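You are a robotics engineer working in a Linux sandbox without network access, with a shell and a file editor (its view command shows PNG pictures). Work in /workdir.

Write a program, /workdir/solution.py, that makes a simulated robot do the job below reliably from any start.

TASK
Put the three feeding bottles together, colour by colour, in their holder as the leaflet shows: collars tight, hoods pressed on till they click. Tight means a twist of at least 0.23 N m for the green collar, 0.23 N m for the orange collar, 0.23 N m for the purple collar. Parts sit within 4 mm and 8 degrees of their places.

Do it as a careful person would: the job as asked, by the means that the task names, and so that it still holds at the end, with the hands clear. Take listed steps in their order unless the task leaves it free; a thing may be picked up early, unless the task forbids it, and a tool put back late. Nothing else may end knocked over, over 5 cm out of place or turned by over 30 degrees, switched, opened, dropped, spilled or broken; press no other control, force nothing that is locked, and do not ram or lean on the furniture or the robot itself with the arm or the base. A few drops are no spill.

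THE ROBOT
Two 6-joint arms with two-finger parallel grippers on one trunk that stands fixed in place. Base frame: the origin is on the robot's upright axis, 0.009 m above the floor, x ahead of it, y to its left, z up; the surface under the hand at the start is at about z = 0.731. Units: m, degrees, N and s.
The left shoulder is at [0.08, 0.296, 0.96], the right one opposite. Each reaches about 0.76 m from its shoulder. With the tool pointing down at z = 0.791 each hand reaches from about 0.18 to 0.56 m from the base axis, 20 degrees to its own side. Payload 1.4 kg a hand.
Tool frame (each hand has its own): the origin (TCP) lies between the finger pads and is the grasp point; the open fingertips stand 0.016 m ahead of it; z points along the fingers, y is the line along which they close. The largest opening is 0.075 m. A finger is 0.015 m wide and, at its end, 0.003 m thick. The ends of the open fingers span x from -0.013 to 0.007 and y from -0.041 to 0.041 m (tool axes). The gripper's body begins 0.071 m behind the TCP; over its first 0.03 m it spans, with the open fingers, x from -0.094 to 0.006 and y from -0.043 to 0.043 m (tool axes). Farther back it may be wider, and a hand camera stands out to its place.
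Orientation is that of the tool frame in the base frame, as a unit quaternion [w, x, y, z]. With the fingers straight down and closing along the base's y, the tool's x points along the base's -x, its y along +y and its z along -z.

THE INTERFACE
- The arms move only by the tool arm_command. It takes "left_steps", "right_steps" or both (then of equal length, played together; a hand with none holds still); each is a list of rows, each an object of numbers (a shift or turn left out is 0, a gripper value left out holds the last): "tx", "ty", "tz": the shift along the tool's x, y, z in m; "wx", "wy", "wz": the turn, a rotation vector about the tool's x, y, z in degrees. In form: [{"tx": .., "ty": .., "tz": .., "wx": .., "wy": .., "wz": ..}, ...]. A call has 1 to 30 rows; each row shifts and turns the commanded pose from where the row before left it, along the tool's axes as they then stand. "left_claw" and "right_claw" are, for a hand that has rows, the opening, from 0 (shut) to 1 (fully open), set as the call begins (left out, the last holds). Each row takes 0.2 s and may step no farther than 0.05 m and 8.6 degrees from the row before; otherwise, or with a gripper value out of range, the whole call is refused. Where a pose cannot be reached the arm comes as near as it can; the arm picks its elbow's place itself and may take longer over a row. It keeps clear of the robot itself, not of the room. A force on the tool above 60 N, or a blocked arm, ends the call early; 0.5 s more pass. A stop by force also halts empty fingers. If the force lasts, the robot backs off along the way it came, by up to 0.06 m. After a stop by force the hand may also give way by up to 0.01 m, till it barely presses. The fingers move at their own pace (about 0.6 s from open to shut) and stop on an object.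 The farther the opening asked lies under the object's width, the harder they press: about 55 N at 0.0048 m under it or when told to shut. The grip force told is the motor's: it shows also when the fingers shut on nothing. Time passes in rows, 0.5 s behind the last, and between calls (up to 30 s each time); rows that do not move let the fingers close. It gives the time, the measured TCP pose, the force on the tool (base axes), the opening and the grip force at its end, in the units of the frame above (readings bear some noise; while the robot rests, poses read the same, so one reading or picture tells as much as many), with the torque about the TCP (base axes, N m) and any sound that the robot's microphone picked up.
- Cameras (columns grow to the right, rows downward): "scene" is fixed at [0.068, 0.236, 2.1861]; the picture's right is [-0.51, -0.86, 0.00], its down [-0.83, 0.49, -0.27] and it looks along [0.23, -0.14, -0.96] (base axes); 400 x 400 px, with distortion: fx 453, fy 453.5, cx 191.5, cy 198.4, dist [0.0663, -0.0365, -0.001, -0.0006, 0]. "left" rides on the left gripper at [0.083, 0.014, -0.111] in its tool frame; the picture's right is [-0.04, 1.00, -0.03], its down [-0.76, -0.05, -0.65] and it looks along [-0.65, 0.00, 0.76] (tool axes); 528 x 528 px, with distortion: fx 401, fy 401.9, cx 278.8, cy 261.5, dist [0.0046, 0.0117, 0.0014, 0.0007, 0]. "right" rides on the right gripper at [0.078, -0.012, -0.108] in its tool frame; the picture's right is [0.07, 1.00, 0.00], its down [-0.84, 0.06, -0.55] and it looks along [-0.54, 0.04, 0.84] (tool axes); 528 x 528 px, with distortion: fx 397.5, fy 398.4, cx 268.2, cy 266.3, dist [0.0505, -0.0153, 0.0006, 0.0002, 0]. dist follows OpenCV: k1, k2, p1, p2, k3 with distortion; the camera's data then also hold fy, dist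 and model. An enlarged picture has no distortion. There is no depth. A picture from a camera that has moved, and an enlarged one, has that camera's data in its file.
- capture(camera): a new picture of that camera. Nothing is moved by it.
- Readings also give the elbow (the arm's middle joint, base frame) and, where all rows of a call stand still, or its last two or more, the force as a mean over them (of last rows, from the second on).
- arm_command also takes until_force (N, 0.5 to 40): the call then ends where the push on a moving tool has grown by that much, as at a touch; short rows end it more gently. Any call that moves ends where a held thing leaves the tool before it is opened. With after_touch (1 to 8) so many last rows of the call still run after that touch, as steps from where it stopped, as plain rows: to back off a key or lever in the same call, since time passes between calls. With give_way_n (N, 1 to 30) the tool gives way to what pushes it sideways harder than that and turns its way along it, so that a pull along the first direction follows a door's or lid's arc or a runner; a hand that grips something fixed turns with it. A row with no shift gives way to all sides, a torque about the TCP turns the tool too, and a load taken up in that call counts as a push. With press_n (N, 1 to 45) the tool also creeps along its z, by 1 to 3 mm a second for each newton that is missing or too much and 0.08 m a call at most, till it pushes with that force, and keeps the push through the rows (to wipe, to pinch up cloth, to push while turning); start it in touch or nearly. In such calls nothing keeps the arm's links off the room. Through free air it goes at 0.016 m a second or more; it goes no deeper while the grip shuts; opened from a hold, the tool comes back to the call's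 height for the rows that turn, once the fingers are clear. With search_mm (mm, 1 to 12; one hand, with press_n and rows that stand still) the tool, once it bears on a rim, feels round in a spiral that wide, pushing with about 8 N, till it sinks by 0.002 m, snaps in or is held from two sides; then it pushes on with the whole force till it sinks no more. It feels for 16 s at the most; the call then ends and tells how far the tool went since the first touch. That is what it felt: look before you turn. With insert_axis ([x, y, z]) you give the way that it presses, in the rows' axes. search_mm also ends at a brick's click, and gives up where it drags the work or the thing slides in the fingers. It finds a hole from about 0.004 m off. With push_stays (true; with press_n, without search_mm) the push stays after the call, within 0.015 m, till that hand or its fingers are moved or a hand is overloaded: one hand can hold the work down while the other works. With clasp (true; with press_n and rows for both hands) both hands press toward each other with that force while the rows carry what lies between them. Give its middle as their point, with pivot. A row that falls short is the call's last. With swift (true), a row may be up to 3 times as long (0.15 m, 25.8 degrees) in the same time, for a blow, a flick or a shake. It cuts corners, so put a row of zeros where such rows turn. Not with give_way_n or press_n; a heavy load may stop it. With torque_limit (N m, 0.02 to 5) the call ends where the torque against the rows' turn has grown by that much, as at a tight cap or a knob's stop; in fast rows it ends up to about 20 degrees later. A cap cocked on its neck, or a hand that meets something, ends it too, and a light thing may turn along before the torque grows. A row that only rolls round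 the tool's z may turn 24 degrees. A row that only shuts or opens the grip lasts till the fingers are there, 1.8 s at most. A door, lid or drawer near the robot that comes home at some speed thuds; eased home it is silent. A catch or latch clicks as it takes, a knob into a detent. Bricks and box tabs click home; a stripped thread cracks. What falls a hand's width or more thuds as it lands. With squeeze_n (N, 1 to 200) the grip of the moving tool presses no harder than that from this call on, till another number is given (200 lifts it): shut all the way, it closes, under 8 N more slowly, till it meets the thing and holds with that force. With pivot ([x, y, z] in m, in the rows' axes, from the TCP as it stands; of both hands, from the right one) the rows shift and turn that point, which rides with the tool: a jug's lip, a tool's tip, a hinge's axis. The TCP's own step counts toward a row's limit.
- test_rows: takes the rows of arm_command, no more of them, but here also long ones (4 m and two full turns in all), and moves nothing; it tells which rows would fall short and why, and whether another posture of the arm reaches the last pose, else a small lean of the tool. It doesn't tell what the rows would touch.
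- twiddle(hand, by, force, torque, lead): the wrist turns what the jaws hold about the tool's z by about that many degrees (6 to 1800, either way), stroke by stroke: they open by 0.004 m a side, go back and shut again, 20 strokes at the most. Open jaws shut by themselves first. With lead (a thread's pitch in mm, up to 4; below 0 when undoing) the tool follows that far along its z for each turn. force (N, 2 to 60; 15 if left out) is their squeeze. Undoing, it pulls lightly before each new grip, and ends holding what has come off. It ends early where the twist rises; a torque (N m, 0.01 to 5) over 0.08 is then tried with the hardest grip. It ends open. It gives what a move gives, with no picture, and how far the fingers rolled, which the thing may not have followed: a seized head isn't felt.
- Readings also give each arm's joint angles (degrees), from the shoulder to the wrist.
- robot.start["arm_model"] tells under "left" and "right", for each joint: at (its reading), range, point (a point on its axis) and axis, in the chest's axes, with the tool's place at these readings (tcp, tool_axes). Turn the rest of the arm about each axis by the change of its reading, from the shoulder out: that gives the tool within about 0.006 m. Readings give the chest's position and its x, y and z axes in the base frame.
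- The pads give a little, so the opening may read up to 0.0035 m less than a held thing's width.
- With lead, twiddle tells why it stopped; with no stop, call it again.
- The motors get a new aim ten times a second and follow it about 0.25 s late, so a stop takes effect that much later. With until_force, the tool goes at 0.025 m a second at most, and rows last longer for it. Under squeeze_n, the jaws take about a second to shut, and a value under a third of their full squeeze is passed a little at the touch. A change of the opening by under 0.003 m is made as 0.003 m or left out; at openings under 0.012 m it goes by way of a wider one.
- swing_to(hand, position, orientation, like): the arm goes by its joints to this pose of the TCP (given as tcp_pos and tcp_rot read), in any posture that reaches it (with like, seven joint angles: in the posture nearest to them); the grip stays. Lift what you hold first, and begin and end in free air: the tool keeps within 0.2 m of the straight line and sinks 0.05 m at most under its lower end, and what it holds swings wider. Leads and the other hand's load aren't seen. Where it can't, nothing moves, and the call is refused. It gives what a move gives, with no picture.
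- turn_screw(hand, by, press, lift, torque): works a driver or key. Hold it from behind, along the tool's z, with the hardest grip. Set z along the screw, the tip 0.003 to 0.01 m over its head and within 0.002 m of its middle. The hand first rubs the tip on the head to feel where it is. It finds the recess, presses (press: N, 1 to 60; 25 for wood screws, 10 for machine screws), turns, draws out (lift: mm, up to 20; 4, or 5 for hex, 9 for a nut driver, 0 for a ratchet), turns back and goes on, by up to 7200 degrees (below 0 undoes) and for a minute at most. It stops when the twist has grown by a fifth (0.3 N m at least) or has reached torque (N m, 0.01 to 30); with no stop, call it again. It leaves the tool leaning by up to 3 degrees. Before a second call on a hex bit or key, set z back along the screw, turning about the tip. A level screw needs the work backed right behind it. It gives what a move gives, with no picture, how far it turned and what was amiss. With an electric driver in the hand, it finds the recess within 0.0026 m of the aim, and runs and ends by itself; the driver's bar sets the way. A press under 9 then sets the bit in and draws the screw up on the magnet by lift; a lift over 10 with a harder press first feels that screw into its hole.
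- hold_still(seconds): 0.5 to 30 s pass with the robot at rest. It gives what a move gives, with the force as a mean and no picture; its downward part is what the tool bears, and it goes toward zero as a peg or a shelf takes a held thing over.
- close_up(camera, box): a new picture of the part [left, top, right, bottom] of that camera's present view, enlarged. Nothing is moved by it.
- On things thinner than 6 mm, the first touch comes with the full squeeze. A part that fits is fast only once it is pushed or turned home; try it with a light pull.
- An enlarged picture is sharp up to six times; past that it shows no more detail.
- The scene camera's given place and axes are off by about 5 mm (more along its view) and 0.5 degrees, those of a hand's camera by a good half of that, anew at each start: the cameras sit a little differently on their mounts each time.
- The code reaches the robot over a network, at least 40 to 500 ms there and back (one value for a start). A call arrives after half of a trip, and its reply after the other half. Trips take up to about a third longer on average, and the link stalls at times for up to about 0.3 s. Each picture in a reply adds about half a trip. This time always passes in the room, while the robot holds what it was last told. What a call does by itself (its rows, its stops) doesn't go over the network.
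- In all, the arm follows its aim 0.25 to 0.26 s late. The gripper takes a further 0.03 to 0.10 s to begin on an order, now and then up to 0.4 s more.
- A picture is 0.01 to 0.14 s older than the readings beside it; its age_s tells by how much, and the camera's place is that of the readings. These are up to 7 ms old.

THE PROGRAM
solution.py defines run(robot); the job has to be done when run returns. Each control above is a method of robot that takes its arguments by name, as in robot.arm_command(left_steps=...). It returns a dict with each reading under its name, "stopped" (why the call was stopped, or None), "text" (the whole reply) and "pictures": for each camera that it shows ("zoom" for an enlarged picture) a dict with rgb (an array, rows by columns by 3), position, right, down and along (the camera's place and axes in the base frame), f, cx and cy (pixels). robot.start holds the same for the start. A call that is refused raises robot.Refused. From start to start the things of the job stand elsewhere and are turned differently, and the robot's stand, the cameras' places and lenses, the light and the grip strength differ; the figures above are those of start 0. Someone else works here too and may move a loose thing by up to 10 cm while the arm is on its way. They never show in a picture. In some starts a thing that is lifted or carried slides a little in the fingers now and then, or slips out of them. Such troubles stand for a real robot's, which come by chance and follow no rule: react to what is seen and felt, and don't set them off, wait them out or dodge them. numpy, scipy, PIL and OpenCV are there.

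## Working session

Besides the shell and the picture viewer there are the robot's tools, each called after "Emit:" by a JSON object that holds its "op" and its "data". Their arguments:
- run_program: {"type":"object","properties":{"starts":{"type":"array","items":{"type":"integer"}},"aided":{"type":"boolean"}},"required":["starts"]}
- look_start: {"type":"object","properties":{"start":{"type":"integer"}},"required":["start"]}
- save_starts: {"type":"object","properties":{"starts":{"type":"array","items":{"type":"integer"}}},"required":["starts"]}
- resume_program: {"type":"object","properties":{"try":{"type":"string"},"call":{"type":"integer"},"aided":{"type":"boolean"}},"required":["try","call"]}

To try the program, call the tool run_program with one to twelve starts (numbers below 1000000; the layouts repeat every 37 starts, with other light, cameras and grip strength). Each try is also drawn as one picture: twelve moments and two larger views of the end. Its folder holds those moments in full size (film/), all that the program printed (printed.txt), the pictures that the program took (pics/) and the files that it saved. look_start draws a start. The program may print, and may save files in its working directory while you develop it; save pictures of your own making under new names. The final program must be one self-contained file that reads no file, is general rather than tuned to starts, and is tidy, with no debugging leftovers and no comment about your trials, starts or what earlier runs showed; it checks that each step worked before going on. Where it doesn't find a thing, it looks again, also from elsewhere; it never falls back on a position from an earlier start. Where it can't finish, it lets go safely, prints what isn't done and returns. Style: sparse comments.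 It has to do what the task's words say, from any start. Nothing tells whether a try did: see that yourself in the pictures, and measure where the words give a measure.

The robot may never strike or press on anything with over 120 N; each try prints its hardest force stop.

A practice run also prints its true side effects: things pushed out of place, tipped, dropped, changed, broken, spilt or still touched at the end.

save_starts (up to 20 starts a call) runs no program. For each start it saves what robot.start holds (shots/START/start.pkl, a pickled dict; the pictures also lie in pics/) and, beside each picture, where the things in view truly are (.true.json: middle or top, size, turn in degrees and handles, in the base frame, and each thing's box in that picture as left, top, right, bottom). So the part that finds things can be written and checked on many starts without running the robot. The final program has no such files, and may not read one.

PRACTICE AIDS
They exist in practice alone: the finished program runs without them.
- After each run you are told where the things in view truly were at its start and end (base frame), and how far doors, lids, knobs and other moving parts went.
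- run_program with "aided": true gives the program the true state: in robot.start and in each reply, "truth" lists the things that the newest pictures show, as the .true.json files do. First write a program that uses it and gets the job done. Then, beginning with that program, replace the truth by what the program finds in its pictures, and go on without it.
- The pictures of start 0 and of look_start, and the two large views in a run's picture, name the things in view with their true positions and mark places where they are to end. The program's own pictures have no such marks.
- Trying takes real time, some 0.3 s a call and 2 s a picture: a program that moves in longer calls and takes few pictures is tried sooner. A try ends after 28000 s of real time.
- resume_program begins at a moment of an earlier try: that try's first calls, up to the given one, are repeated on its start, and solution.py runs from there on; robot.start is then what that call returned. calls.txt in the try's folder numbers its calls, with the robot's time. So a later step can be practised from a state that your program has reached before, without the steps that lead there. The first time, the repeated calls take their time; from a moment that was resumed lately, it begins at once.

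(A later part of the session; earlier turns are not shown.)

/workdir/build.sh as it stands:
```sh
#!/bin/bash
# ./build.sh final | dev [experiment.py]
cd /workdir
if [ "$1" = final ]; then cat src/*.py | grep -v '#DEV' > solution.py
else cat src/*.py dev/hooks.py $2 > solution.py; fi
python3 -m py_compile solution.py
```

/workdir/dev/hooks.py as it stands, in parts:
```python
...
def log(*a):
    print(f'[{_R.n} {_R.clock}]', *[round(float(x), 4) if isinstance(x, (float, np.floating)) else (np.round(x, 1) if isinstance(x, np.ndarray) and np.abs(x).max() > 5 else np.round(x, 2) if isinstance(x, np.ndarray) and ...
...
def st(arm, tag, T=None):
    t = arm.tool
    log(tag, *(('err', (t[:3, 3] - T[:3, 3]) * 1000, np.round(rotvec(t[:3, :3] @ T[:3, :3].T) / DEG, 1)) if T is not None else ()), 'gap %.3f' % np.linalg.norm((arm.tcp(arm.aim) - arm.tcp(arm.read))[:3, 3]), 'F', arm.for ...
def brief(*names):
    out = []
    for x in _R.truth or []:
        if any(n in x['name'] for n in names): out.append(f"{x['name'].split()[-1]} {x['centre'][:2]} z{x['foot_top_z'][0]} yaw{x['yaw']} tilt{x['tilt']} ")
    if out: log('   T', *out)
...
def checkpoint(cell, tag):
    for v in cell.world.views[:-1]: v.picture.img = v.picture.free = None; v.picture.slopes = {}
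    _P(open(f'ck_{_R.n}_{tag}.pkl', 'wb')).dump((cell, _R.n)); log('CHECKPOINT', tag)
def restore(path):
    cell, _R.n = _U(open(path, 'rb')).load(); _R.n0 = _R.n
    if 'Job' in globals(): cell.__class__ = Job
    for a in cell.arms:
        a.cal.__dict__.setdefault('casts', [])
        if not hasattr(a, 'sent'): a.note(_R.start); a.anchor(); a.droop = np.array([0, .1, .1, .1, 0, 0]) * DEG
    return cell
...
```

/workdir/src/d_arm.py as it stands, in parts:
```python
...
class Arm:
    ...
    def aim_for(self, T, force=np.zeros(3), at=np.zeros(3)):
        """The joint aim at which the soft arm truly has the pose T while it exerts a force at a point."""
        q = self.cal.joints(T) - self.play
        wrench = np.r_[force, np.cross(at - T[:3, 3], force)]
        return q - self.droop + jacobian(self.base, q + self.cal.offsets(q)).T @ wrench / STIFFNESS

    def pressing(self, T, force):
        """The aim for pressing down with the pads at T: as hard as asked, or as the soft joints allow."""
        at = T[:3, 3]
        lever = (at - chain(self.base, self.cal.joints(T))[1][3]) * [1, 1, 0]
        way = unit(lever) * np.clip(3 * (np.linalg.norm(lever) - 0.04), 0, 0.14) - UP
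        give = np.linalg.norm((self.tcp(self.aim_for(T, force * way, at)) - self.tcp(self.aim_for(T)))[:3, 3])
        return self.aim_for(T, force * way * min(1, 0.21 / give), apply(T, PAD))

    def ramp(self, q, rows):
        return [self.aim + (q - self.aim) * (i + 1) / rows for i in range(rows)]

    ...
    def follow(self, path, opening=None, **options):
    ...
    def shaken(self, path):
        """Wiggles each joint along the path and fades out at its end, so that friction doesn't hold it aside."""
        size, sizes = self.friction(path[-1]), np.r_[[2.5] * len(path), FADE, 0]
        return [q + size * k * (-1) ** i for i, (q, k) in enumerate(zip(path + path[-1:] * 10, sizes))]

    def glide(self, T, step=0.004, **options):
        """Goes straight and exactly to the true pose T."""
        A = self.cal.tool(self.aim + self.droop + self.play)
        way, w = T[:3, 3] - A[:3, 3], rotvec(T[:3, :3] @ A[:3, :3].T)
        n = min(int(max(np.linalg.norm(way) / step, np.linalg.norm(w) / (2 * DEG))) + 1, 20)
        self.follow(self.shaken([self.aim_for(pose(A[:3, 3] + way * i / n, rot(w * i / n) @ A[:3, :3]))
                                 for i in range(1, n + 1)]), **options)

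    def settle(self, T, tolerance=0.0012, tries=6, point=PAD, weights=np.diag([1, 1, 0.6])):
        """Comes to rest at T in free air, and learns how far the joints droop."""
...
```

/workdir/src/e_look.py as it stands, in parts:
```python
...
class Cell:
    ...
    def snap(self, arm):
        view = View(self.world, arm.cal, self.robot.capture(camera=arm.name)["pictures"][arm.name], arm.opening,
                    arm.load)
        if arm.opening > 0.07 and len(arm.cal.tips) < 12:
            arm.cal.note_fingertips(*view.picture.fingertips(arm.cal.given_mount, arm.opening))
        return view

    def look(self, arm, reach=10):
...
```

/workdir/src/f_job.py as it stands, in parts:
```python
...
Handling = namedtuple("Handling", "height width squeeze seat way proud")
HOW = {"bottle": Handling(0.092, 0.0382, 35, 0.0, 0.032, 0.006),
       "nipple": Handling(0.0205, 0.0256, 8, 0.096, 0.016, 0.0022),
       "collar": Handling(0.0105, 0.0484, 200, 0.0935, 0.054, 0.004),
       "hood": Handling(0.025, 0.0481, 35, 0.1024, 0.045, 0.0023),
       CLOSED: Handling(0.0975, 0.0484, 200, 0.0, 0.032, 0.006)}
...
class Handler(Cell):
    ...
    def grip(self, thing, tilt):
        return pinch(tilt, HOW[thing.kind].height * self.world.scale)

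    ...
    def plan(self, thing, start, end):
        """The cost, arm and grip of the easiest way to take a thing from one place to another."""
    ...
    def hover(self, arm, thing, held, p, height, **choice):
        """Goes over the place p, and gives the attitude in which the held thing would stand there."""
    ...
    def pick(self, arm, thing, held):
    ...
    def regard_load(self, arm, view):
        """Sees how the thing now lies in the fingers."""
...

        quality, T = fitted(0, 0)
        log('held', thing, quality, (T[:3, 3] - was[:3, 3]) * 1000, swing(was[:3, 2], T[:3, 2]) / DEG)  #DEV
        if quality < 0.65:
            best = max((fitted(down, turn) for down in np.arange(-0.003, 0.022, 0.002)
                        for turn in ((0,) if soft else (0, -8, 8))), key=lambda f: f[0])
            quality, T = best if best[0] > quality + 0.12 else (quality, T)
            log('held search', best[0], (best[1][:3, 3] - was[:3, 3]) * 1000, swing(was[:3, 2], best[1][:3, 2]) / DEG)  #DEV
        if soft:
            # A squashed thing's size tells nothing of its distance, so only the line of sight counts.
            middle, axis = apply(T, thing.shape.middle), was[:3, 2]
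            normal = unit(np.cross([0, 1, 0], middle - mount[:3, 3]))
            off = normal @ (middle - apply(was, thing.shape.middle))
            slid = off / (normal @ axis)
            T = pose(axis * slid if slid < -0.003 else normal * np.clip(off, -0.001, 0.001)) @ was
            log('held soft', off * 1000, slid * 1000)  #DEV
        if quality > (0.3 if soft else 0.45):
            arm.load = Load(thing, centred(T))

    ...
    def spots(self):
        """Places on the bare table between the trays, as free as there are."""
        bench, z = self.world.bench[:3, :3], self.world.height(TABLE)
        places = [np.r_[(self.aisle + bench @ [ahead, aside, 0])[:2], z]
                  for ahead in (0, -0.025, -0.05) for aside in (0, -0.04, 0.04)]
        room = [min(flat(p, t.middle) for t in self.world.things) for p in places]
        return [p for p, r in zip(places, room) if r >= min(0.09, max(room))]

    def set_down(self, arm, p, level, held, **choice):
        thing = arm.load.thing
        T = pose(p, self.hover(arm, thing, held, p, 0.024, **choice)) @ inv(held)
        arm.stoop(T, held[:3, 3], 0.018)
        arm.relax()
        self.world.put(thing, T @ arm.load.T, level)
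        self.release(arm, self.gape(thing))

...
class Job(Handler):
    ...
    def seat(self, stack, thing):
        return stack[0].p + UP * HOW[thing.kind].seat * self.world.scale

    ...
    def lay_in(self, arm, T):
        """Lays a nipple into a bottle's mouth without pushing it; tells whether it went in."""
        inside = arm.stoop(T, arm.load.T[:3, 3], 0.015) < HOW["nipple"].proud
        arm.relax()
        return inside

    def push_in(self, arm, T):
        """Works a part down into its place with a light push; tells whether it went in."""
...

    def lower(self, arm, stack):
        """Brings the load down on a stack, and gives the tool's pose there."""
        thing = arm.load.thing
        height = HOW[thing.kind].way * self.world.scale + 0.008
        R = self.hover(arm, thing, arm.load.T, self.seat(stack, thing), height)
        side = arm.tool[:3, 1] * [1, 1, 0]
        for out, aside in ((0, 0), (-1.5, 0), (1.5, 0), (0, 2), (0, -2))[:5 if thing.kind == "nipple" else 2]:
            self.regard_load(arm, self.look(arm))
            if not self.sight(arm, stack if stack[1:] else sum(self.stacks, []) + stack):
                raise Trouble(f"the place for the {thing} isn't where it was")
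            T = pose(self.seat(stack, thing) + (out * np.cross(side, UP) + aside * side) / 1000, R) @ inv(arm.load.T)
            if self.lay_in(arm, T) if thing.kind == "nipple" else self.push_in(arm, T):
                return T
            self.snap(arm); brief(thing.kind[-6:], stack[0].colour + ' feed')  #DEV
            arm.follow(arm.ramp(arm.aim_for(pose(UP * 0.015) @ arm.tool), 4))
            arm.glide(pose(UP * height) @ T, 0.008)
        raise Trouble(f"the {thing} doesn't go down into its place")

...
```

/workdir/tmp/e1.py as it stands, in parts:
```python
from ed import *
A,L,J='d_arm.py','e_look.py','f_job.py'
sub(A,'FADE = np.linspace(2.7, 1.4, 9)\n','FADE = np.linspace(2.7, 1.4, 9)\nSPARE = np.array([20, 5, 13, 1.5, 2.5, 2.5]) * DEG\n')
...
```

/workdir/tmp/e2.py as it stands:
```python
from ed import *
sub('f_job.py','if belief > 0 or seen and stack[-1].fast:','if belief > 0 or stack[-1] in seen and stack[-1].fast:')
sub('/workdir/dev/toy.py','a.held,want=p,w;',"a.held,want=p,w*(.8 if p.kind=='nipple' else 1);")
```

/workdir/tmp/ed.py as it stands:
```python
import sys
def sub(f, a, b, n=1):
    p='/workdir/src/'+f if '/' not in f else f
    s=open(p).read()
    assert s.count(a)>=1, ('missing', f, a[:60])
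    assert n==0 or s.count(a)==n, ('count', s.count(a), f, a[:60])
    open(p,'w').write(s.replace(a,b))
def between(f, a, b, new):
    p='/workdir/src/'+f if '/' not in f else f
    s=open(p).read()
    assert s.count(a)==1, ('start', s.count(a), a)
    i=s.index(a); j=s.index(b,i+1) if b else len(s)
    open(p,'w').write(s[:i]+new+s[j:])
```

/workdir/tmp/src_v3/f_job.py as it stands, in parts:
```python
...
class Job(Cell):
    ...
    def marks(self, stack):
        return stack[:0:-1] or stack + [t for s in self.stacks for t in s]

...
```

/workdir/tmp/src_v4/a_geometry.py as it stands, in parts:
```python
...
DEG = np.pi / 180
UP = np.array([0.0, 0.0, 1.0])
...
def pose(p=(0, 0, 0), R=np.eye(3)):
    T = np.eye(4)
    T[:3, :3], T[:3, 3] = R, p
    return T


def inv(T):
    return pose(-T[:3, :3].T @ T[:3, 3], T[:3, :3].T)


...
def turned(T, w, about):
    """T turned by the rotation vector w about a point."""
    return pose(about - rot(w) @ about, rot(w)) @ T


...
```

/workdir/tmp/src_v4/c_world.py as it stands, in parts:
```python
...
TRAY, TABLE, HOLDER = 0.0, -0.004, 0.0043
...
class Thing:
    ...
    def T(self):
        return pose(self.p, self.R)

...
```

```bash
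cd /workdir/tmp; cat > e3.py <<'E'
from ed import *
J='f_job.py'
sub(J,'''        if soft:
            # A squashed thing's size tells nothing of its distance, so only the line of sight counts.
''','''        if soft or thing.kind == "hood" and T[:3, 2] @ was[:3, 2] > np.cos(4 * DEG):
            # The size of a squashed or glossy thing tells little of its distance, so only the line of sight counts.
''')
sub(J,'slid if slid < -0.003 else','slid if slid < -0.0022 else')
sub(J,'''    def lower(self, arm, stack):''','''    def hook_on(self, arm, T):
        """Hooks a tilted hood over the collar's edge and rights it, which centres it; tells whether it went on."""
        p, near = (T @ arm.load.T)[:3, 3], np.cross(UP, T[:3, 1])

        def at(shift, lean, up=0.0):
            return pose(near * shift + UP * up) @ turned(T, np.cross(UP, near) * lean * DEG, p)

        arm.glide(at(0, 0, 0.04))
        arm.glide(at(0.0025, 11, 0.015))
        arm.settle(at(0.0025, 11, 0.015), tries=3, point=arm.load.T[:3, 3])
        for start, end, force in (((0.0025, 11, 0.015), (0.0025, 11, 0), 1), ((0.0025, 11, 0), (-0.007, 11, 0), 1),
                                  ((-0.007, 11, 0), (-0.006, 0, 0), 2), ((-0.006, 0, 0), (0, 0, 0), 4)):
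            arm.follow(arm.shaken([arm.aim_for(at(*x), -force * UP, p) for x in np.linspace(start, end, 10)]))
            st(arm, 'hook', at(*end))  #DEV
        return (arm.tool @ arm.load.T)[2, 3] < p[2] + HOW["hood"].proud

    def lower(self, arm, stack):''')
E
python3 e3.py; cd ..; cat > tmp/x_hood4.py <<'E'
def experiment(robot):
    job = restore('/workdir/runs/033_start7/ck_237_hood.pkl')
    stack = job.stacks[2]; arm = job.right; thing = arm.load.thing
    R = job.hover(arm, thing, arm.load.T, job.seat(stack, thing), 0.053)
    for d in ((0, 0), (2.5, 0), (-2.5, 0), (0, 2.5), (0, -2.5), (2, 2), (2, -2), (-2, -2)):
        job.regard_load(arm, job.look(arm))
        T0 = pose(job.seat(stack, thing), R) @ inv(arm.load.T)
        ok = job.hook_on(arm, pose(np.r_[d, 0] / 1000) @ T0)
        job.snap(arm); st(arm, f'RES {d} {ok}', T0); brief('purple', 'holder')
        arm.follow(arm.ramp(arm.aim_for(pose(UP * 0.015) @ arm.tool), 4)); arm.glide(pose(UP * 0.05) @ T0, 0.008)
E
./build.sh dev tmp/x_hood4.py
```

```text
(no output)
```

Emit:
{"op": "resume_program", "data": {"try": "033_start7", "call": 237, "aided": true}}

```text
start 7: the program ran to its end; ended at 836 s after 89 calls; force stops 0; side effects: feed hood purple is still touched; picture: runs/036_start7/film.png
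truly, at the start (base frame, m): bottle holder middle [0.452, -0.059, 0.763], turned -98.0 degrees; green feeding bottle middle [0.539, 0.27, 0.801], turned 75.0 degrees; silicone nipple middle [0.385, 0.312, 0.773], turned 25.0 degrees; orange feeding bottle middle [0.518, 0.15, 0.801], turned -167.0 degrees; silicone nipple middle [0.383, 0.253, 0.773], turned -53.0 degrees; purple feeding bottle middle [0.499, 0.224, 0.801], turned -34.0 degrees; silicone nipple middle [0.365, 0.194, 0.773], turned 93.0 degrees; green collar middle [0.305, -0.397, 0.763], turned 100.0 degrees; green hood middle [0.413, -0.443, 0.775], turned 98.0 degrees; orange collar middle [0.343, -0.333, 0.763], turned -178.0 degrees; orange hood middle [0.43, -0.297, 0.775], turned -37.0 degrees; purple collar middle [0.323, -0.28, 0.763], turned -113.0 degrees; purple hood middle [0.421, -0.36, 0.775], turned -74.0 degrees; collar tray middle [0.378, -0.358, 0.756], turned -99.0 degrees; bottle tray middle [0.457, 0.238, 0.756], turned -98.0 degrees
truly, at the end (base frame, m): bottle holder middle [0.452, -0.059, 0.763], turned -98.0 degrees; green feeding bottle middle [0.539, 0.27, 0.801], turned 75.0 degrees; silicone nipple middle [0.385, 0.312, 0.773], turned 25.0 degrees; orange feeding bottle middle [0.518, 0.15, 0.801], turned -167.0 degrees; silicone nipple middle [0.383, 0.253, 0.773], turned -53.0 degrees; purple feeding bottle middle [0.441, -0.133, 0.805], turned -160.0 degrees; silicone nipple middle [0.442, -0.134, 0.869], turned -13.0 degrees; green collar middle [0.305, -0.397, 0.763], turned 100.0 degrees; green hood middle [0.413, -0.443, 0.775], turned 98.0 degrees; orange collar middle [0.343, -0.333, 0.763], turned -178.0 degrees; orange hood middle [0.43, -0.297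, 0.775], turned -37.0 degrees; purple collar middle [0.441, -0.133, 0.851], turned 72.0 degrees; purple hood middle [0.441, -0.134, 0.925], turned 12.0 degrees; bottle set leaflet middle [0.715, -0.094, 0.882], turned -100.0 degrees; collar tray middle [0.378, -0.358, 0.756], turned -99.0 degrees; bottle tray middle [0.457, 0.238, 0.756], turned -98.0 degrees
```

```bash
cd /workdir; ./L 036_start7 | grep -E "RES|soft|holder|Error" | sed 's/ M .*//; s/gap [0-9.]* //; s/yaw[-0-9.]* //g; s/collar.*hood/hood/' | cut -c1-150; ./L 036_start7 | grep hook | head -8 | cut -c1-110
```

```text
[241 551.3] held soft 0.2186 -0.3039
[249 581.9] RES (0, 0) True err [2.1 0.76 0.15] [0.2 -0.6 0.1] F [0.8 -0.4 3.2]
[249 581.9] T holder [0.451, -0.059] z0.749 tilt0 bottle [0.442, -0.133] z0.756 tilt0 hood [0.443, -0.132] z0.855 tilt2 
[252 587.6] held soft 0.5258 -0.7336
[260 618.3] RES (2.5, 0) True err [3.3 1.3 -0.02] [0.2 -0.3 0.1] F [0.3 -0.7 2.8]
[260 618.3] T holder [0.451, -0.059] z0.749 tilt0 bottle [0.443, -0.133] z0.756 tilt1 hood [0.445, -0.132] z0.855 tilt3 
[263 624.1] held soft -0.6224 0.8647
[271 654.5] RES (-2.5, 0) True err [0.33 1.1 -0.36] [0.1 -1.1 -0.1] F [-1.3 -0.8 1.3]
[271 654.5] T holder [0.451, -0.059] z0.749 tilt0 bottle [0.442, -0.133] z0.756 tilt0 hood [0.442, -0.132] z0.855 tilt2 
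[274 660.3] held soft 0.2407 -0.335
[281 687.8] RES (0, 2.5) True err [1.81 2.99 0.11] [-0.2 -0.6 -0.2] F [2. 0.2 4.4]
[281 687.8] T holder [0.452, -0.059] z0.749 tilt0 bottle [0.442, -0.132] z0.756 tilt1 hood [0.444, -0.13] z0.855 tilt3 
[284 693.5] held soft -0.2908 0.4039
[292 724.0] RES (0, -2.5) True err [2.47 -0.57 0.41] [0.3 -0.8 0.] F [-0.7 -0.7 3.2]
[292 724.0] T holder [0.452, -0.059] z0.749 tilt0 bottle [0.442, -0.133] z0.756 tilt1 hood [0.444, -0.133] z0.855 tilt2 
[295 729.8] held soft 0.6127 -0.8547
[302 757.3] RES (2, 2) True err [4.29 3.33 -0.66] [0. -0.4 -0.] F [-0.7 0. 4.]
[302 757.3] T holder [0.452, -0.059] z0.749 tilt0 bottle [0.443, -0.132] z0.756 tilt2 hood [0.446, -0.13] z0.855 tilt3 
[305 763.1] held soft -0.4232 0.5887
[314 796.5] RES (2, -2) True err [3.48 -0.94 0.26] [0.4 -0.6 -0.] F [-0.2 0.2 3.3]
[314 796.5] T holder [0.452, -0.059] z0.749 tilt0 bottle [0.442, -0.133] z0.756 tilt1 hood [0.445, -0.133] z0.855 tilt3 
[317 802.3] held soft 0.1163 -0.1619
[324 829.7] RES (-2, -2) True err [1.1 -0.72 -0.49] [0.3 -0.7 0.] F [0.7 0.2 3.1]
[324 829.7] T holder [0.452, -0.059] z0.749 tilt0 bottle [0.442, -0.133] z0.756 tilt0 hood [0.443, -0.134] z0.855 tilt2 
[245 567.5] hook err [0.22 0.91 2.95] [0.1 -0.1 0.] gap 0.004 F [-0.8 -0.1 1.3] M [0. 0.04 0.] open 46.4 34.6
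[246 572.3] hook err [-4.56 -1.14 3.14] [-0.3 0.6 -0.] gap 0.005 F [-2.2 -0.8 1.7] M [-0.01 0. 0.] open 46.4 3
[247 577.1] hook err [0.7 1.33 0.29] [-0.1 -0.3 -0.1] gap 0.003 F [-0.3 -0.3 1.8] M [-0.01 -0.03 -0.01] open 4
[248 581.9] hook err [2.1 0.76 0.15] [0.2 -0.6 0.1] gap 0.010 F [0.8 -0.4 3.2] M [0.01 -0.07 -0.03] open 46.2 
[256 603.8] hook err [-0.25 2.58 2.87] [0.5 -0.4 0.1] gap 0.004 F [0.3 -0.4 2.3] M [0.05 0.01 0.02] open 46.2 
[257 608.5] hook err [-5.4 -0.8 1.8] [-0.2 0.8 -0.1] gap 0.005 F [-1.4 0.4 1.5] M [0.02 0.03 0.01] open 46.2 3
[258 613.4] hook err [-1.09 1.15 0.16] [-0.1 0.3 -0.] gap 0.003 F [2. 0.9 3.7] M [0. 0.03 -0.02] open 46.2 33.
[259 618.3] hook err [0.8 1.3 -0.02] [0.2 -0.3 0.1] gap 0.009 F [0.3 -0.7 2.8] M [0. -0.04 -0.01] open 46.2 32
```

```bash
cd /workdir/tmp; cat > e4.py <<'E'
from ed import *
J,A='f_job.py','d_arm.py'
sub(J,'Handling(0.025, 0.0481, 35,','Handling(0.025, 0.0481, 200,')
between(J,'        for start, end, force in (((0.0025','            st(arm, \'hook\'','''        marks = [(0.0025, 11, 0.015), (0.0025, 11, 0), (-0.006, 11, 0), (-0.004, 0, 0), (0, 0, 0)]
        for start, end, force in zip(marks, marks[1:], (1, 1, 2, 4)):
            arm.follow(arm.shaken([arm.aim_for(at(*x), -force * UP, p) for x in np.linspace(start, end, 10)]))
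''')
sub(J,'if self.lay_in(arm, T) if thing.kind == "nipple" else self.push_in(arm, T):','if {"nipple": self.lay_in, "hood": self.hook_on}.get(thing.kind, self.push_in)(arm, T):')
sub(A,'def pressing(self, T, force):','def pressing(self, T, force, most=0.21):')
sub(A,'min(1, 0.21 / give)','min(1, most / give)')
E
python3 e4.py; cd ..; cat > tmp/x_hood5.py <<'E'
def experiment(robot):
    job = restore('/workdir/runs/033_start7/ck_237_hood.pkl')
    stack = job.stacks[2]; arm = job.right; thing = arm.load.thing
    job.set_down(arm, job.spots()[0], TABLE, arm.load.T); job.look(arm)
    arms = job.arms; job.arms = arms[:1]
    cost, arm, held = job.plan(thing, thing.p, job.seat(stack, thing)); job.arms = arms
    job.pick(arm, thing, job.grip(thing, 35))
    T = job.lower(arm, stack); job.T = T
    checkpoint(job, 'on')
    for force in (10, 24, 32, 48):
        arm.follow(arm.ramp(arm.pressing(T, force), 4)); st(arm, f'press {force}', T)
    job.snap(arm); brief('purple', 'holder')
    for most, n in ((0.26, 1), (0.3, 1), (0.3, 3), (0.36, 2), (0.42, 2)):
        if arm.clicked: break
        try:
            arm.follow(arm.ramp(arm.pressing(T, 48), 8))
            path = arm.ramp(arm.pressing(T, 60, most), 2)
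            arm.follow(path + path[-1:] * n + [path[0], arm.aim]); st(arm, f'shove {most} {n}', T)
        except Trouble as e: log(e); st(arm, 'stopped', T)
        job.snap(arm); brief('purple', 'holder')
E
./build.sh dev tmp/x_hood5.py
```

```text
(no output)
```

Emit:
{"op": "resume_program", "data": {"try": "033_start7", "call": 237, "aided": true}}

```text
start 7: the program ran to its end; ended at 662 s after 45 calls; force stops 0; side effects: feed hood purple is still touched; picture: runs/037_start7/film.png
truly, at the start (base frame, m): bottle holder middle [0.452, -0.059, 0.763], turned -98.0 degrees; green feeding bottle middle [0.539, 0.27, 0.801], turned 75.0 degrees; silicone nipple middle [0.385, 0.312, 0.773], turned 25.0 degrees; orange feeding bottle middle [0.518, 0.15, 0.801], turned -167.0 degrees; silicone nipple middle [0.383, 0.253, 0.773], turned -53.0 degrees; purple feeding bottle middle [0.499, 0.224, 0.801], turned -34.0 degrees; silicone nipple middle [0.365, 0.194, 0.773], turned 93.0 degrees; green collar middle [0.305, -0.397, 0.763], turned 100.0 degrees; green hood middle [0.413, -0.443, 0.775], turned 98.0 degrees; orange collar middle [0.343, -0.333, 0.763], turned -178.0 degrees; orange hood middle [0.43, -0.297, 0.775], turned -37.0 degrees; purple collar middle [0.323, -0.28, 0.763], turned -113.0 degrees; purple hood middle [0.421, -0.36, 0.775], turned -74.0 degrees; collar tray middle [0.378, -0.358, 0.756], turned -99.0 degrees; bottle tray middle [0.457, 0.238, 0.756], turned -98.0 degrees
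truly, at the end (base frame, m): bottle holder middle [0.451, -0.059, 0.763], turned -98.0 degrees; green feeding bottle middle [0.539, 0.27, 0.801], turned 75.0 degrees; silicone nipple middle [0.385, 0.312, 0.773], turned 25.0 degrees; orange feeding bottle middle [0.518, 0.15, 0.801], turned -167.0 degrees; silicone nipple middle [0.383, 0.253, 0.773], turned -53.0 degrees; purple feeding bottle middle [0.441, -0.134, 0.804], turned -159.0 degrees; green collar middle [0.305, -0.397, 0.763], turned 100.0 degrees; green hood middle [0.413, -0.443, 0.775], turned 98.0 degrees; orange collar middle [0.343, -0.333, 0.763], turned -178.0 degrees; orange hood middle [0.43, -0.297, 0.775], turned -37.0 degrees; purple collar middle [0.441, -0.134, 0.851], turned 72.0 degrees; purple hood middle [0.441, -0.134, 0.876], turned 27.0 degrees; collar tray middle [0.378, -0.358, 0.756], turned -99.0 degrees; bottle set leaflet middle [0.715, -0.094, 0.882], turned -100.0 degrees; bottle tray middle [0.457, 0.238, 0.756], turned -98.0 degrees
```

```bash
cd /workdir; ./L 037_start7 | grep -vE "settle|view" | sed 's/ open .*//; s/yaw[-0-9.]* //g; s/collar.*hood/hood/' | cut -c1-170 | tail -32
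```

```text
[237 0] hover right purple hood [0.356 -0.038 0.75] 0.0 [40.4 39.5 97.7 34.8 2.3 3.5]
[244 562.9] stoop [4.3 4.1 11.3] [0. 1.23 -0.23 -0.05 -0.02 -0.16] [-0.8 -0.9 -0.2]
[245 564.9] stoop [0.26 1.22 2.71] [-0.11 1.54 -0.32 -0.05 0.02 -0.2] [-0.6 -0.8 1.6]
[246 566.3] stoop [-0.737 -0.782 -0.876] [0.06 1.53 -0.28 -0.12 -0.06 -0.17] [-0.6 -1. 1.3]
[250 572.6] hover left purple hood [0.354 -0.04 0.75] 0.0 [-49.3 32.4 116.7 -4.9 -1.7 2.3]
[258 594.2] take [0.024 0.169 -0.119] [1. 0.1 10.4]
[262 606.5] shut 0.0461 gap 0.005 F [0.5 0. 0.5] M [0. 0.03 0.]
[263 606.5] T hood [0.352, -0.041] z0.749 tilt0 
[264 610.6] hover left purple hood [0.444 -0.131 0.856] 0.1192 [-48.2 48.1 61.4 34.5 -1.9 2.]
[268 618.8] T hood [0.44, -0.132] z0.9 tilt1 
[268 618.8] held purple hood 0.8359 [0.119 0.114 -0.585] [-0.51 1.08 0.35]
[268 618.8] held soft -0.3823 0.4058
[274 641.0] hook err [-1.23 1. 2.05] [0.1 0.1 -0.] gap 0.005 F [-0.9 1.1 -0.3] M [0.01 -0.02 0.01]
[275 645.9] hook err [-0.84 1.72 4.16] [-0. 0.1 -0.1] gap 0.006 F [-0.8 1.3 0.8] M [0. 0.02 0.]
[276 650.8] hook err [-1.87 2.12 -0.83] [0.3 0.1 0.] gap 0.007 F [-1.8 1.1 -0.5] M [0. -0.01 -0.02]
[277 655.6] hook err [0.39 1.72 -1.28] [0.2 0.3 -0.2] gap 0.023 F [-1.4 1.2 0.6] M [-0.06 -0.06 0.03]
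[277 655.6] CHECKPOINT on
[278 657.2] press 10 err [-1.28 1.05 -2.67] [0.3 0.2 -0.2] gap 0.056 F [0.1 -0.2 6.8] M [-0.05 -0.04 -0.07]
[279 658.7] press 24 err [-2.6 2.6 -7.7] [1. 0.7 -0.4] gap 0.136 F [-2.1 2. 21.2] M [0.01 -0.02 0.]
[280 660.3] press 32 err [-4.1 4.2 -17.1] [1.7 1.5 -0.4] gap 0.174 F [-0.8 1. 25.6] M [-0.08 -0.03 -0.02]
[281 661.9] >> arm_command None [heard: snap]
[281 661.9] press 48 err [-5.2 4.6 -19.2] [2. 1.7 -0.6] gap 0.196 F [-0.4 -0.2 31.2] M [0.11 -0.06 0.]
[282 661.9] T holder [0.451, -0.059] z0.749 tilt0 bottle [0.441, -0.134] z0.756 tilt0 hood [0.441, -0.134] z0.854 tilt0 
[282 661.9] cpu 3.0781
```

```bash
cd /workdir; sed -i '/if arm.clicked: break/d' tmp/x_hood5.py; cat >> tmp/x_hood5.py <<'E'
    for most in (0.24, 0.27, 0.3, 0.34):
        try:
            arm.follow(arm.ramp(arm.pressing(T, 48), 8))
            arm.follow(arm.ramp(arm.pressing(T, 60, most), 1)); st(arm, f'jump {most}', T)
        except Trouble as e: log(e); st(arm, 'stopped', T)
    job.snap(arm); brief('purple', 'holder')
E
./build.sh dev tmp/x_hood5.py
```

```text
(no output)
```

Emit:
{"op": "resume_program", "data": {"try": "033_start7", "call": 237, "aided": true}}

```text
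start 7: the program ran to its end; ended at 554 s after 6 calls; force stops 0; side effects: none; picture: runs/038_start7/film.png
truly, at the start (base frame, m): bottle holder middle [0.452, -0.059, 0.763], turned -98.0 degrees; green feeding bottle middle [0.539, 0.27, 0.801], turned 75.0 degrees; silicone nipple middle [0.385, 0.312, 0.773], turned 25.0 degrees; orange feeding bottle middle [0.518, 0.15, 0.801], turned -167.0 degrees; silicone nipple middle [0.383, 0.253, 0.773], turned -53.0 degrees; purple feeding bottle middle [0.499, 0.224, 0.801], turned -34.0 degrees; silicone nipple middle [0.365, 0.194, 0.773], turned 93.0 degrees; green collar middle [0.305, -0.397, 0.763], turned 100.0 degrees; green hood middle [0.413, -0.443, 0.775], turned 98.0 degrees; orange collar middle [0.343, -0.333, 0.763], turned -178.0 degrees; orange hood middle [0.43, -0.297, 0.775], turned -37.0 degrees; purple collar middle [0.323, -0.28, 0.763], turned -113.0 degrees; purple hood middle [0.421, -0.36, 0.775], turned -74.0 degrees; collar tray middle [0.378, -0.358, 0.756], turned -99.0 degrees; bottle tray middle [0.457, 0.238, 0.756], turned -98.0 degrees
truly, at the end (base frame, m): bottle holder middle [0.451, -0.059, 0.763], turned -98.0 degrees; green feeding bottle middle [0.539, 0.27, 0.801], turned 75.0 degrees; silicone nipple middle [0.385, 0.312, 0.773], turned 25.0 degrees; orange feeding bottle middle [0.518, 0.15, 0.801], turned -167.0 degrees; silicone nipple middle [0.383, 0.253, 0.773], turned -53.0 degrees; purple feeding bottle middle [0.441, -0.133, 0.805], turned -157.0 degrees; green collar middle [0.305, -0.397, 0.763], turned 100.0 degrees; orange collar middle [0.343, -0.333, 0.763], turned -178.0 degrees; orange hood middle [0.43, -0.297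, 0.775], turned -37.0 degrees; purple collar middle [0.441, -0.133, 0.851], turned 75.0 degrees; purple hood middle [0.405, -0.013, 0.774], turned -150.0 degrees; bottle tray middle [0.457, 0.238, 0.756], turned -98.0 degrees; collar tray middle [0.378, -0.358, 0.756], turned -99.0 degrees; bottle set leaflet middle [0.715, -0.094, 0.882], turned -100.0 degrees
CRASH
```

```bash
cd /workdir; ./L 038_start7 | awk '/press 32/{f=1} f' | sed 's/ open .*//; s/yaw[-0-9.]* //g; s/collar.*hood/hood/' | cut -c1-170 | tail -42; python3 -c "
import pickle
s,n0,c=pickle.load(open('runs/038_start7/calls.pkl','rb'))
for i,(n,k,r) in enumerate(c):
    if isinstance(r,dict) and r['stopped']: print(n0+i+1,r['left_force'])"
```

```text
241 [0.4, -0.7, -1.2]
```

```bash
cd /workdir; ./L 038_start7 | cut -c1-200 | head -4; tail -4 runs/038_start7/calls.txt; ls runs/038_start7/film | tail -3
```

```text
[237 0] hover right purple hood [0.356 -0.038 0.75] 0.0 [40.4 39.5 97.7 34.8 2.3 3.5]
[241 552.0] >> arm_command stopped in row 1 (right hand): the held thing left the tool; the commanded pose is now the measured one [stopped in row 1 (right hand): the held thing left the tool; the com
[243 554.0] Traceback (most recent call last):
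 File "solution.py", line 1933, in run
240 550.5 s arm_command
241 552.0 s arm_command
242 553.0 s swing_to
243 554.0 s swing_to
09_554s.png
10_554s.png
11_554s.png
```

Emit:
{"op": "resume_program", "data": {"try": "033_start7", "call": 237, "aided": true}}

```text
start 7: the program ran to its end; ended at 709 s after 82 calls; force stops 0; side effects: feed hood purple is still touched; picture: runs/039_start7/film.png
truly, at the start (base frame, m): bottle holder middle [0.452, -0.059, 0.763], turned -98.0 degrees; green feeding bottle middle [0.539, 0.27, 0.801], turned 75.0 degrees; silicone nipple middle [0.385, 0.312, 0.773], turned 25.0 degrees; orange feeding bottle middle [0.518, 0.15, 0.801], turned -167.0 degrees; silicone nipple middle [0.383, 0.253, 0.773], turned -53.0 degrees; purple feeding bottle middle [0.499, 0.224, 0.801], turned -34.0 degrees; silicone nipple middle [0.365, 0.194, 0.773], turned 93.0 degrees; green collar middle [0.305, -0.397, 0.763], turned 100.0 degrees; green hood middle [0.413, -0.443, 0.775], turned 98.0 degrees; orange collar middle [0.343, -0.333, 0.763], turned -178.0 degrees; orange hood middle [0.43, -0.297, 0.775], turned -37.0 degrees; purple collar middle [0.323, -0.28, 0.763], turned -113.0 degrees; purple hood middle [0.421, -0.36, 0.775], turned -74.0 degrees; collar tray middle [0.378, -0.358, 0.756], turned -99.0 degrees; bottle tray middle [0.457, 0.238, 0.756], turned -98.0 degrees
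truly, at the end (base frame, m): bottle holder middle [0.452, -0.059, 0.763], turned -98.0 degrees; green feeding bottle middle [0.539, 0.27, 0.801], turned 75.0 degrees; silicone nipple middle [0.385, 0.312, 0.773], turned 25.0 degrees; orange feeding bottle middle [0.518, 0.15, 0.801], turned -167.0 degrees; silicone nipple middle [0.383, 0.253, 0.773], turned -53.0 degrees; purple feeding bottle middle [0.441, -0.134, 0.805], turned -158.0 degrees; green collar middle [0.305, -0.397, 0.763], turned 100.0 degrees; green hood middle [0.413, -0.443, 0.775], turned 98.0 degrees; orange collar middle [0.343, -0.333, 0.763], turned -178.0 degrees; orange hood middle [0.43, -0.297, 0.775], turned -37.0 degrees; purple collar middle [0.441, -0.133, 0.851], turned 74.0 degrees; purple hood middle [0.441, -0.133, 0.877], turned 34.0 degrees; collar tray middle [0.378, -0.358, 0.756], turned -99.0 degrees; bottle set leaflet middle [0.715, -0.094, 0.882], turned -100.0 degrees; bottle tray middle [0.457, 0.238, 0.756], turned -98.0 degrees
```

```bash
cd /workdir; ./L 039_start7 | awk '/press 32/{f=1} f' | sed 's/ open .*//; s/yaw[-0-9.]* //g; s/collar.*hood/hood/' | cut -c1-170 | tail -42; python3 -c "
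import pickle
s,n0,c=pickle.load(open('runs/039_start7/calls.pkl','rb'))
for i,(n,k,r) in enumerate(c):
    if isinstance(r,dict) and r['stopped']: print(n0+i+1,r['left_force'])"
```

```text
[279 655.1] press 32 err [-5.4 4.8 -17.8] [2. 1.5 -0.1] gap 0.173 F [-1.8 2.7 27.9] M [-0.08 0.01 0.02]
[280 656.7] press 48 err [-5.4 5.2 -19.1] [2.2 1.6 -0.2] gap 0.196 F [-0.9 2.2 30.5] M [-0.08 0.05 -0.01]
[281 656.7] T holder [0.451, -0.059] z0.749 tilt0 bottle [0.441, -0.134] z0.756 tilt0 hood [0.441, -0.134] z0.854 tilt0 
[283 661.3] shove 0.26 1 err [-5.5 5.1 -19.2] [2.2 1.6 -0.2] gap 0.196 F [-1.8 2.6 31.9] M [-0.06 0.1 0.03]
[284 661.3] T holder [0.451, -0.059] z0.749 tilt0 bottle [0.441, -0.134] z0.756 tilt0 hood [0.441, -0.134] z0.854 tilt0 
[286 666.0] shove 0.3 1 err [-5.3 5.4 -19.] [2.1 1.6 -0.2] gap 0.196 F [-0.4 -0.3 31.2] M [-0.01 0.16 0.05]
[287 666.0] T holder [0.452, -0.059] z0.749 tilt0 bottle [0.441, -0.134] z0.756 tilt0 hood [0.441, -0.134] z0.854 tilt0 
[289 670.5] >> arm_command stopped in row 5 (left hand): the arm was blocked; the commanded pose is now the measured one [stopped in row 5 (left hand): the arm was blocke
[291 672.5] the left arm was stopped (stopped in row 5 (left hand): the arm was blocked; the commanded pose is now the measured one)
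[291 672.5] stopped err [-1.25 0.14 -1.52] [-0.3 -0.1 0.1] gap 0.005 F [0.8 -0.2 0.6] M [0.03 0.02 0.04]
[292 672.5] T holder [0.452, -0.059] z0.749 tilt0 bottle [0.441, -0.133] z0.756 tilt0 hood [0.441, -0.133] z0.855 tilt0 
[294 676.8] >> arm_command stopped in row 4 (left hand): the arm was blocked; the commanded pose is now the measured one [stopped in row 4 (left hand): the arm was blocke
[296 678.7] the left arm was stopped (stopped in row 4 (left hand): the arm was blocked; the commanded pose is now the measured one)
[296 678.7] stopped err [-1.75 0.64 -1.5] [-0.5 -0.5 0.1] gap 0.010 F [1. -1.5 3.7] M [0.05 0.08 0.01]
[297 678.7] T holder [0.452, -0.059] z0.749 tilt0 bottle [0.441, -0.133] z0.756 tilt1 hood [0.44, -0.133] z0.854 tilt1 
[299 683.0] >> arm_command stopped in row 4 (left hand): the arm was blocked; the commanded pose is now the measured one [stopped in row 4 (left hand): the arm was blocke
[301 685.0] the left arm was stopped (stopped in row 4 (left hand): the arm was blocked; the commanded pose is now the measured one)
[301 685.0] stopped err [-1.35 0.64 -1.71] [-0.4 -0.3 0.1] gap 0.013 F [0.4 0.3 2.3] M [0.05 0.04 0.]
[302 685.0] T holder [0.452, -0.059] z0.749 tilt0 bottle [0.441, -0.133] z0.756 tilt0 hood [0.441, -0.133] z0.854 tilt0 
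[304 689.3] >> arm_command stopped in row 1 (left hand): the arm was blocked; the commanded pose is now the measured one [stopped in row 1 (left hand): the arm was blocke
[306 691.2] the left arm was stopped (stopped in row 1 (left hand): the arm was blocked; the commanded pose is now the measured one)
[306 691.2] stopped err [-0.86 -0.06 -1.12] [-0.3 -0.4 0.2] gap 0.003 F [1.6 -1.9 3.5] M [0.08 0.1 0.02]
[308 695.1] >> arm_command stopped in row 1 (left hand): the arm was blocked; the commanded pose is now the measured one [stopped in row 1 (left hand): the arm was blocke
[310 697.1] the left arm was stopped (stopped in row 1 (left hand): the arm was blocked; the commanded pose is now the measured one)
[310 697.1] stopped err [-1.45 0.14 -1.52] [-0.4 -0.4 0.1] gap 0.003 F [-0.7 -0.7 0.6] M [0.02 0.04 -0.01]
[312 700.9] >> arm_command stopped in row 1 (left hand): the arm was blocked; the commanded pose is now the measured one [stopped in row 1 (left hand): the arm was blocke
[314 702.9] the left arm was stopped (stopped in row 1 (left hand): the arm was blocked; the commanded pose is now the measured one)
[314 702.9] stopped err [-1.25 0.94 -1.71] [-0.6 -0.5 0.2] gap 0.012 F [-0.5 1. 2.9] M [0.02 0.01 0.02]
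[316 706.7] >> arm_command stopped in row 1 (left hand): the arm was blocked; the commanded pose is now the measured one [stopped in row 1 (left hand): the arm was blocke
[318 708.6] the left arm was stopped (stopped in row 1 (left hand): the arm was blocked; the commanded pose is now the measured one)
[318 708.6] stopped err [-1.25 0.04 -1.62] [-0.4 -0.4 0.1] gap 0.009 F [2.4 -1.8 2.7] M [0.06 0.08 0.01]
[319 708.6] T holder [0.452, -0.059] z0.749 tilt0 bottle [0.441, -0.134] z0.756 tilt0 hood [0.441, -0.133] z0.854 tilt0 
[319 708.6] cpu 3.4467
289 [-1.9, 1.1, 2.8]
294 [-0.9, 0.0, 3.0]
299 [-0.7, -0.5, 4.1]
304 [-0.6, 0.5, 4.5]
308 [-2.0, 2.5, 1.7]
312 [0.6, -1.2, 7.0]
316 [-1.5, 1.8, 2.3]
```

```bash
cd /workdir; ls; wc -l src/*; cat build.sh
```

```text
L
T
__pycache__
build.sh
dev
log.txt
pics
runs
shots
solution.py
src
start0
tmp
  127 src/a_geometry.py
  321 src/b_vision.py
  308 src/c_world.py
  211 src/d_arm.py
  307 src/e_look.py
  585 src/f_job.py
 1859 total
#!/bin/bash
# ./build.sh final | dev [experiment.py]
cd /workdir
if [ "$1" = final ]; then cat src/*.py | grep -v '#DEV' > solution.py
else cat src/*.py dev/hooks.py $2 > solution.py; fi
python3 -m py_compile solution.py
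```

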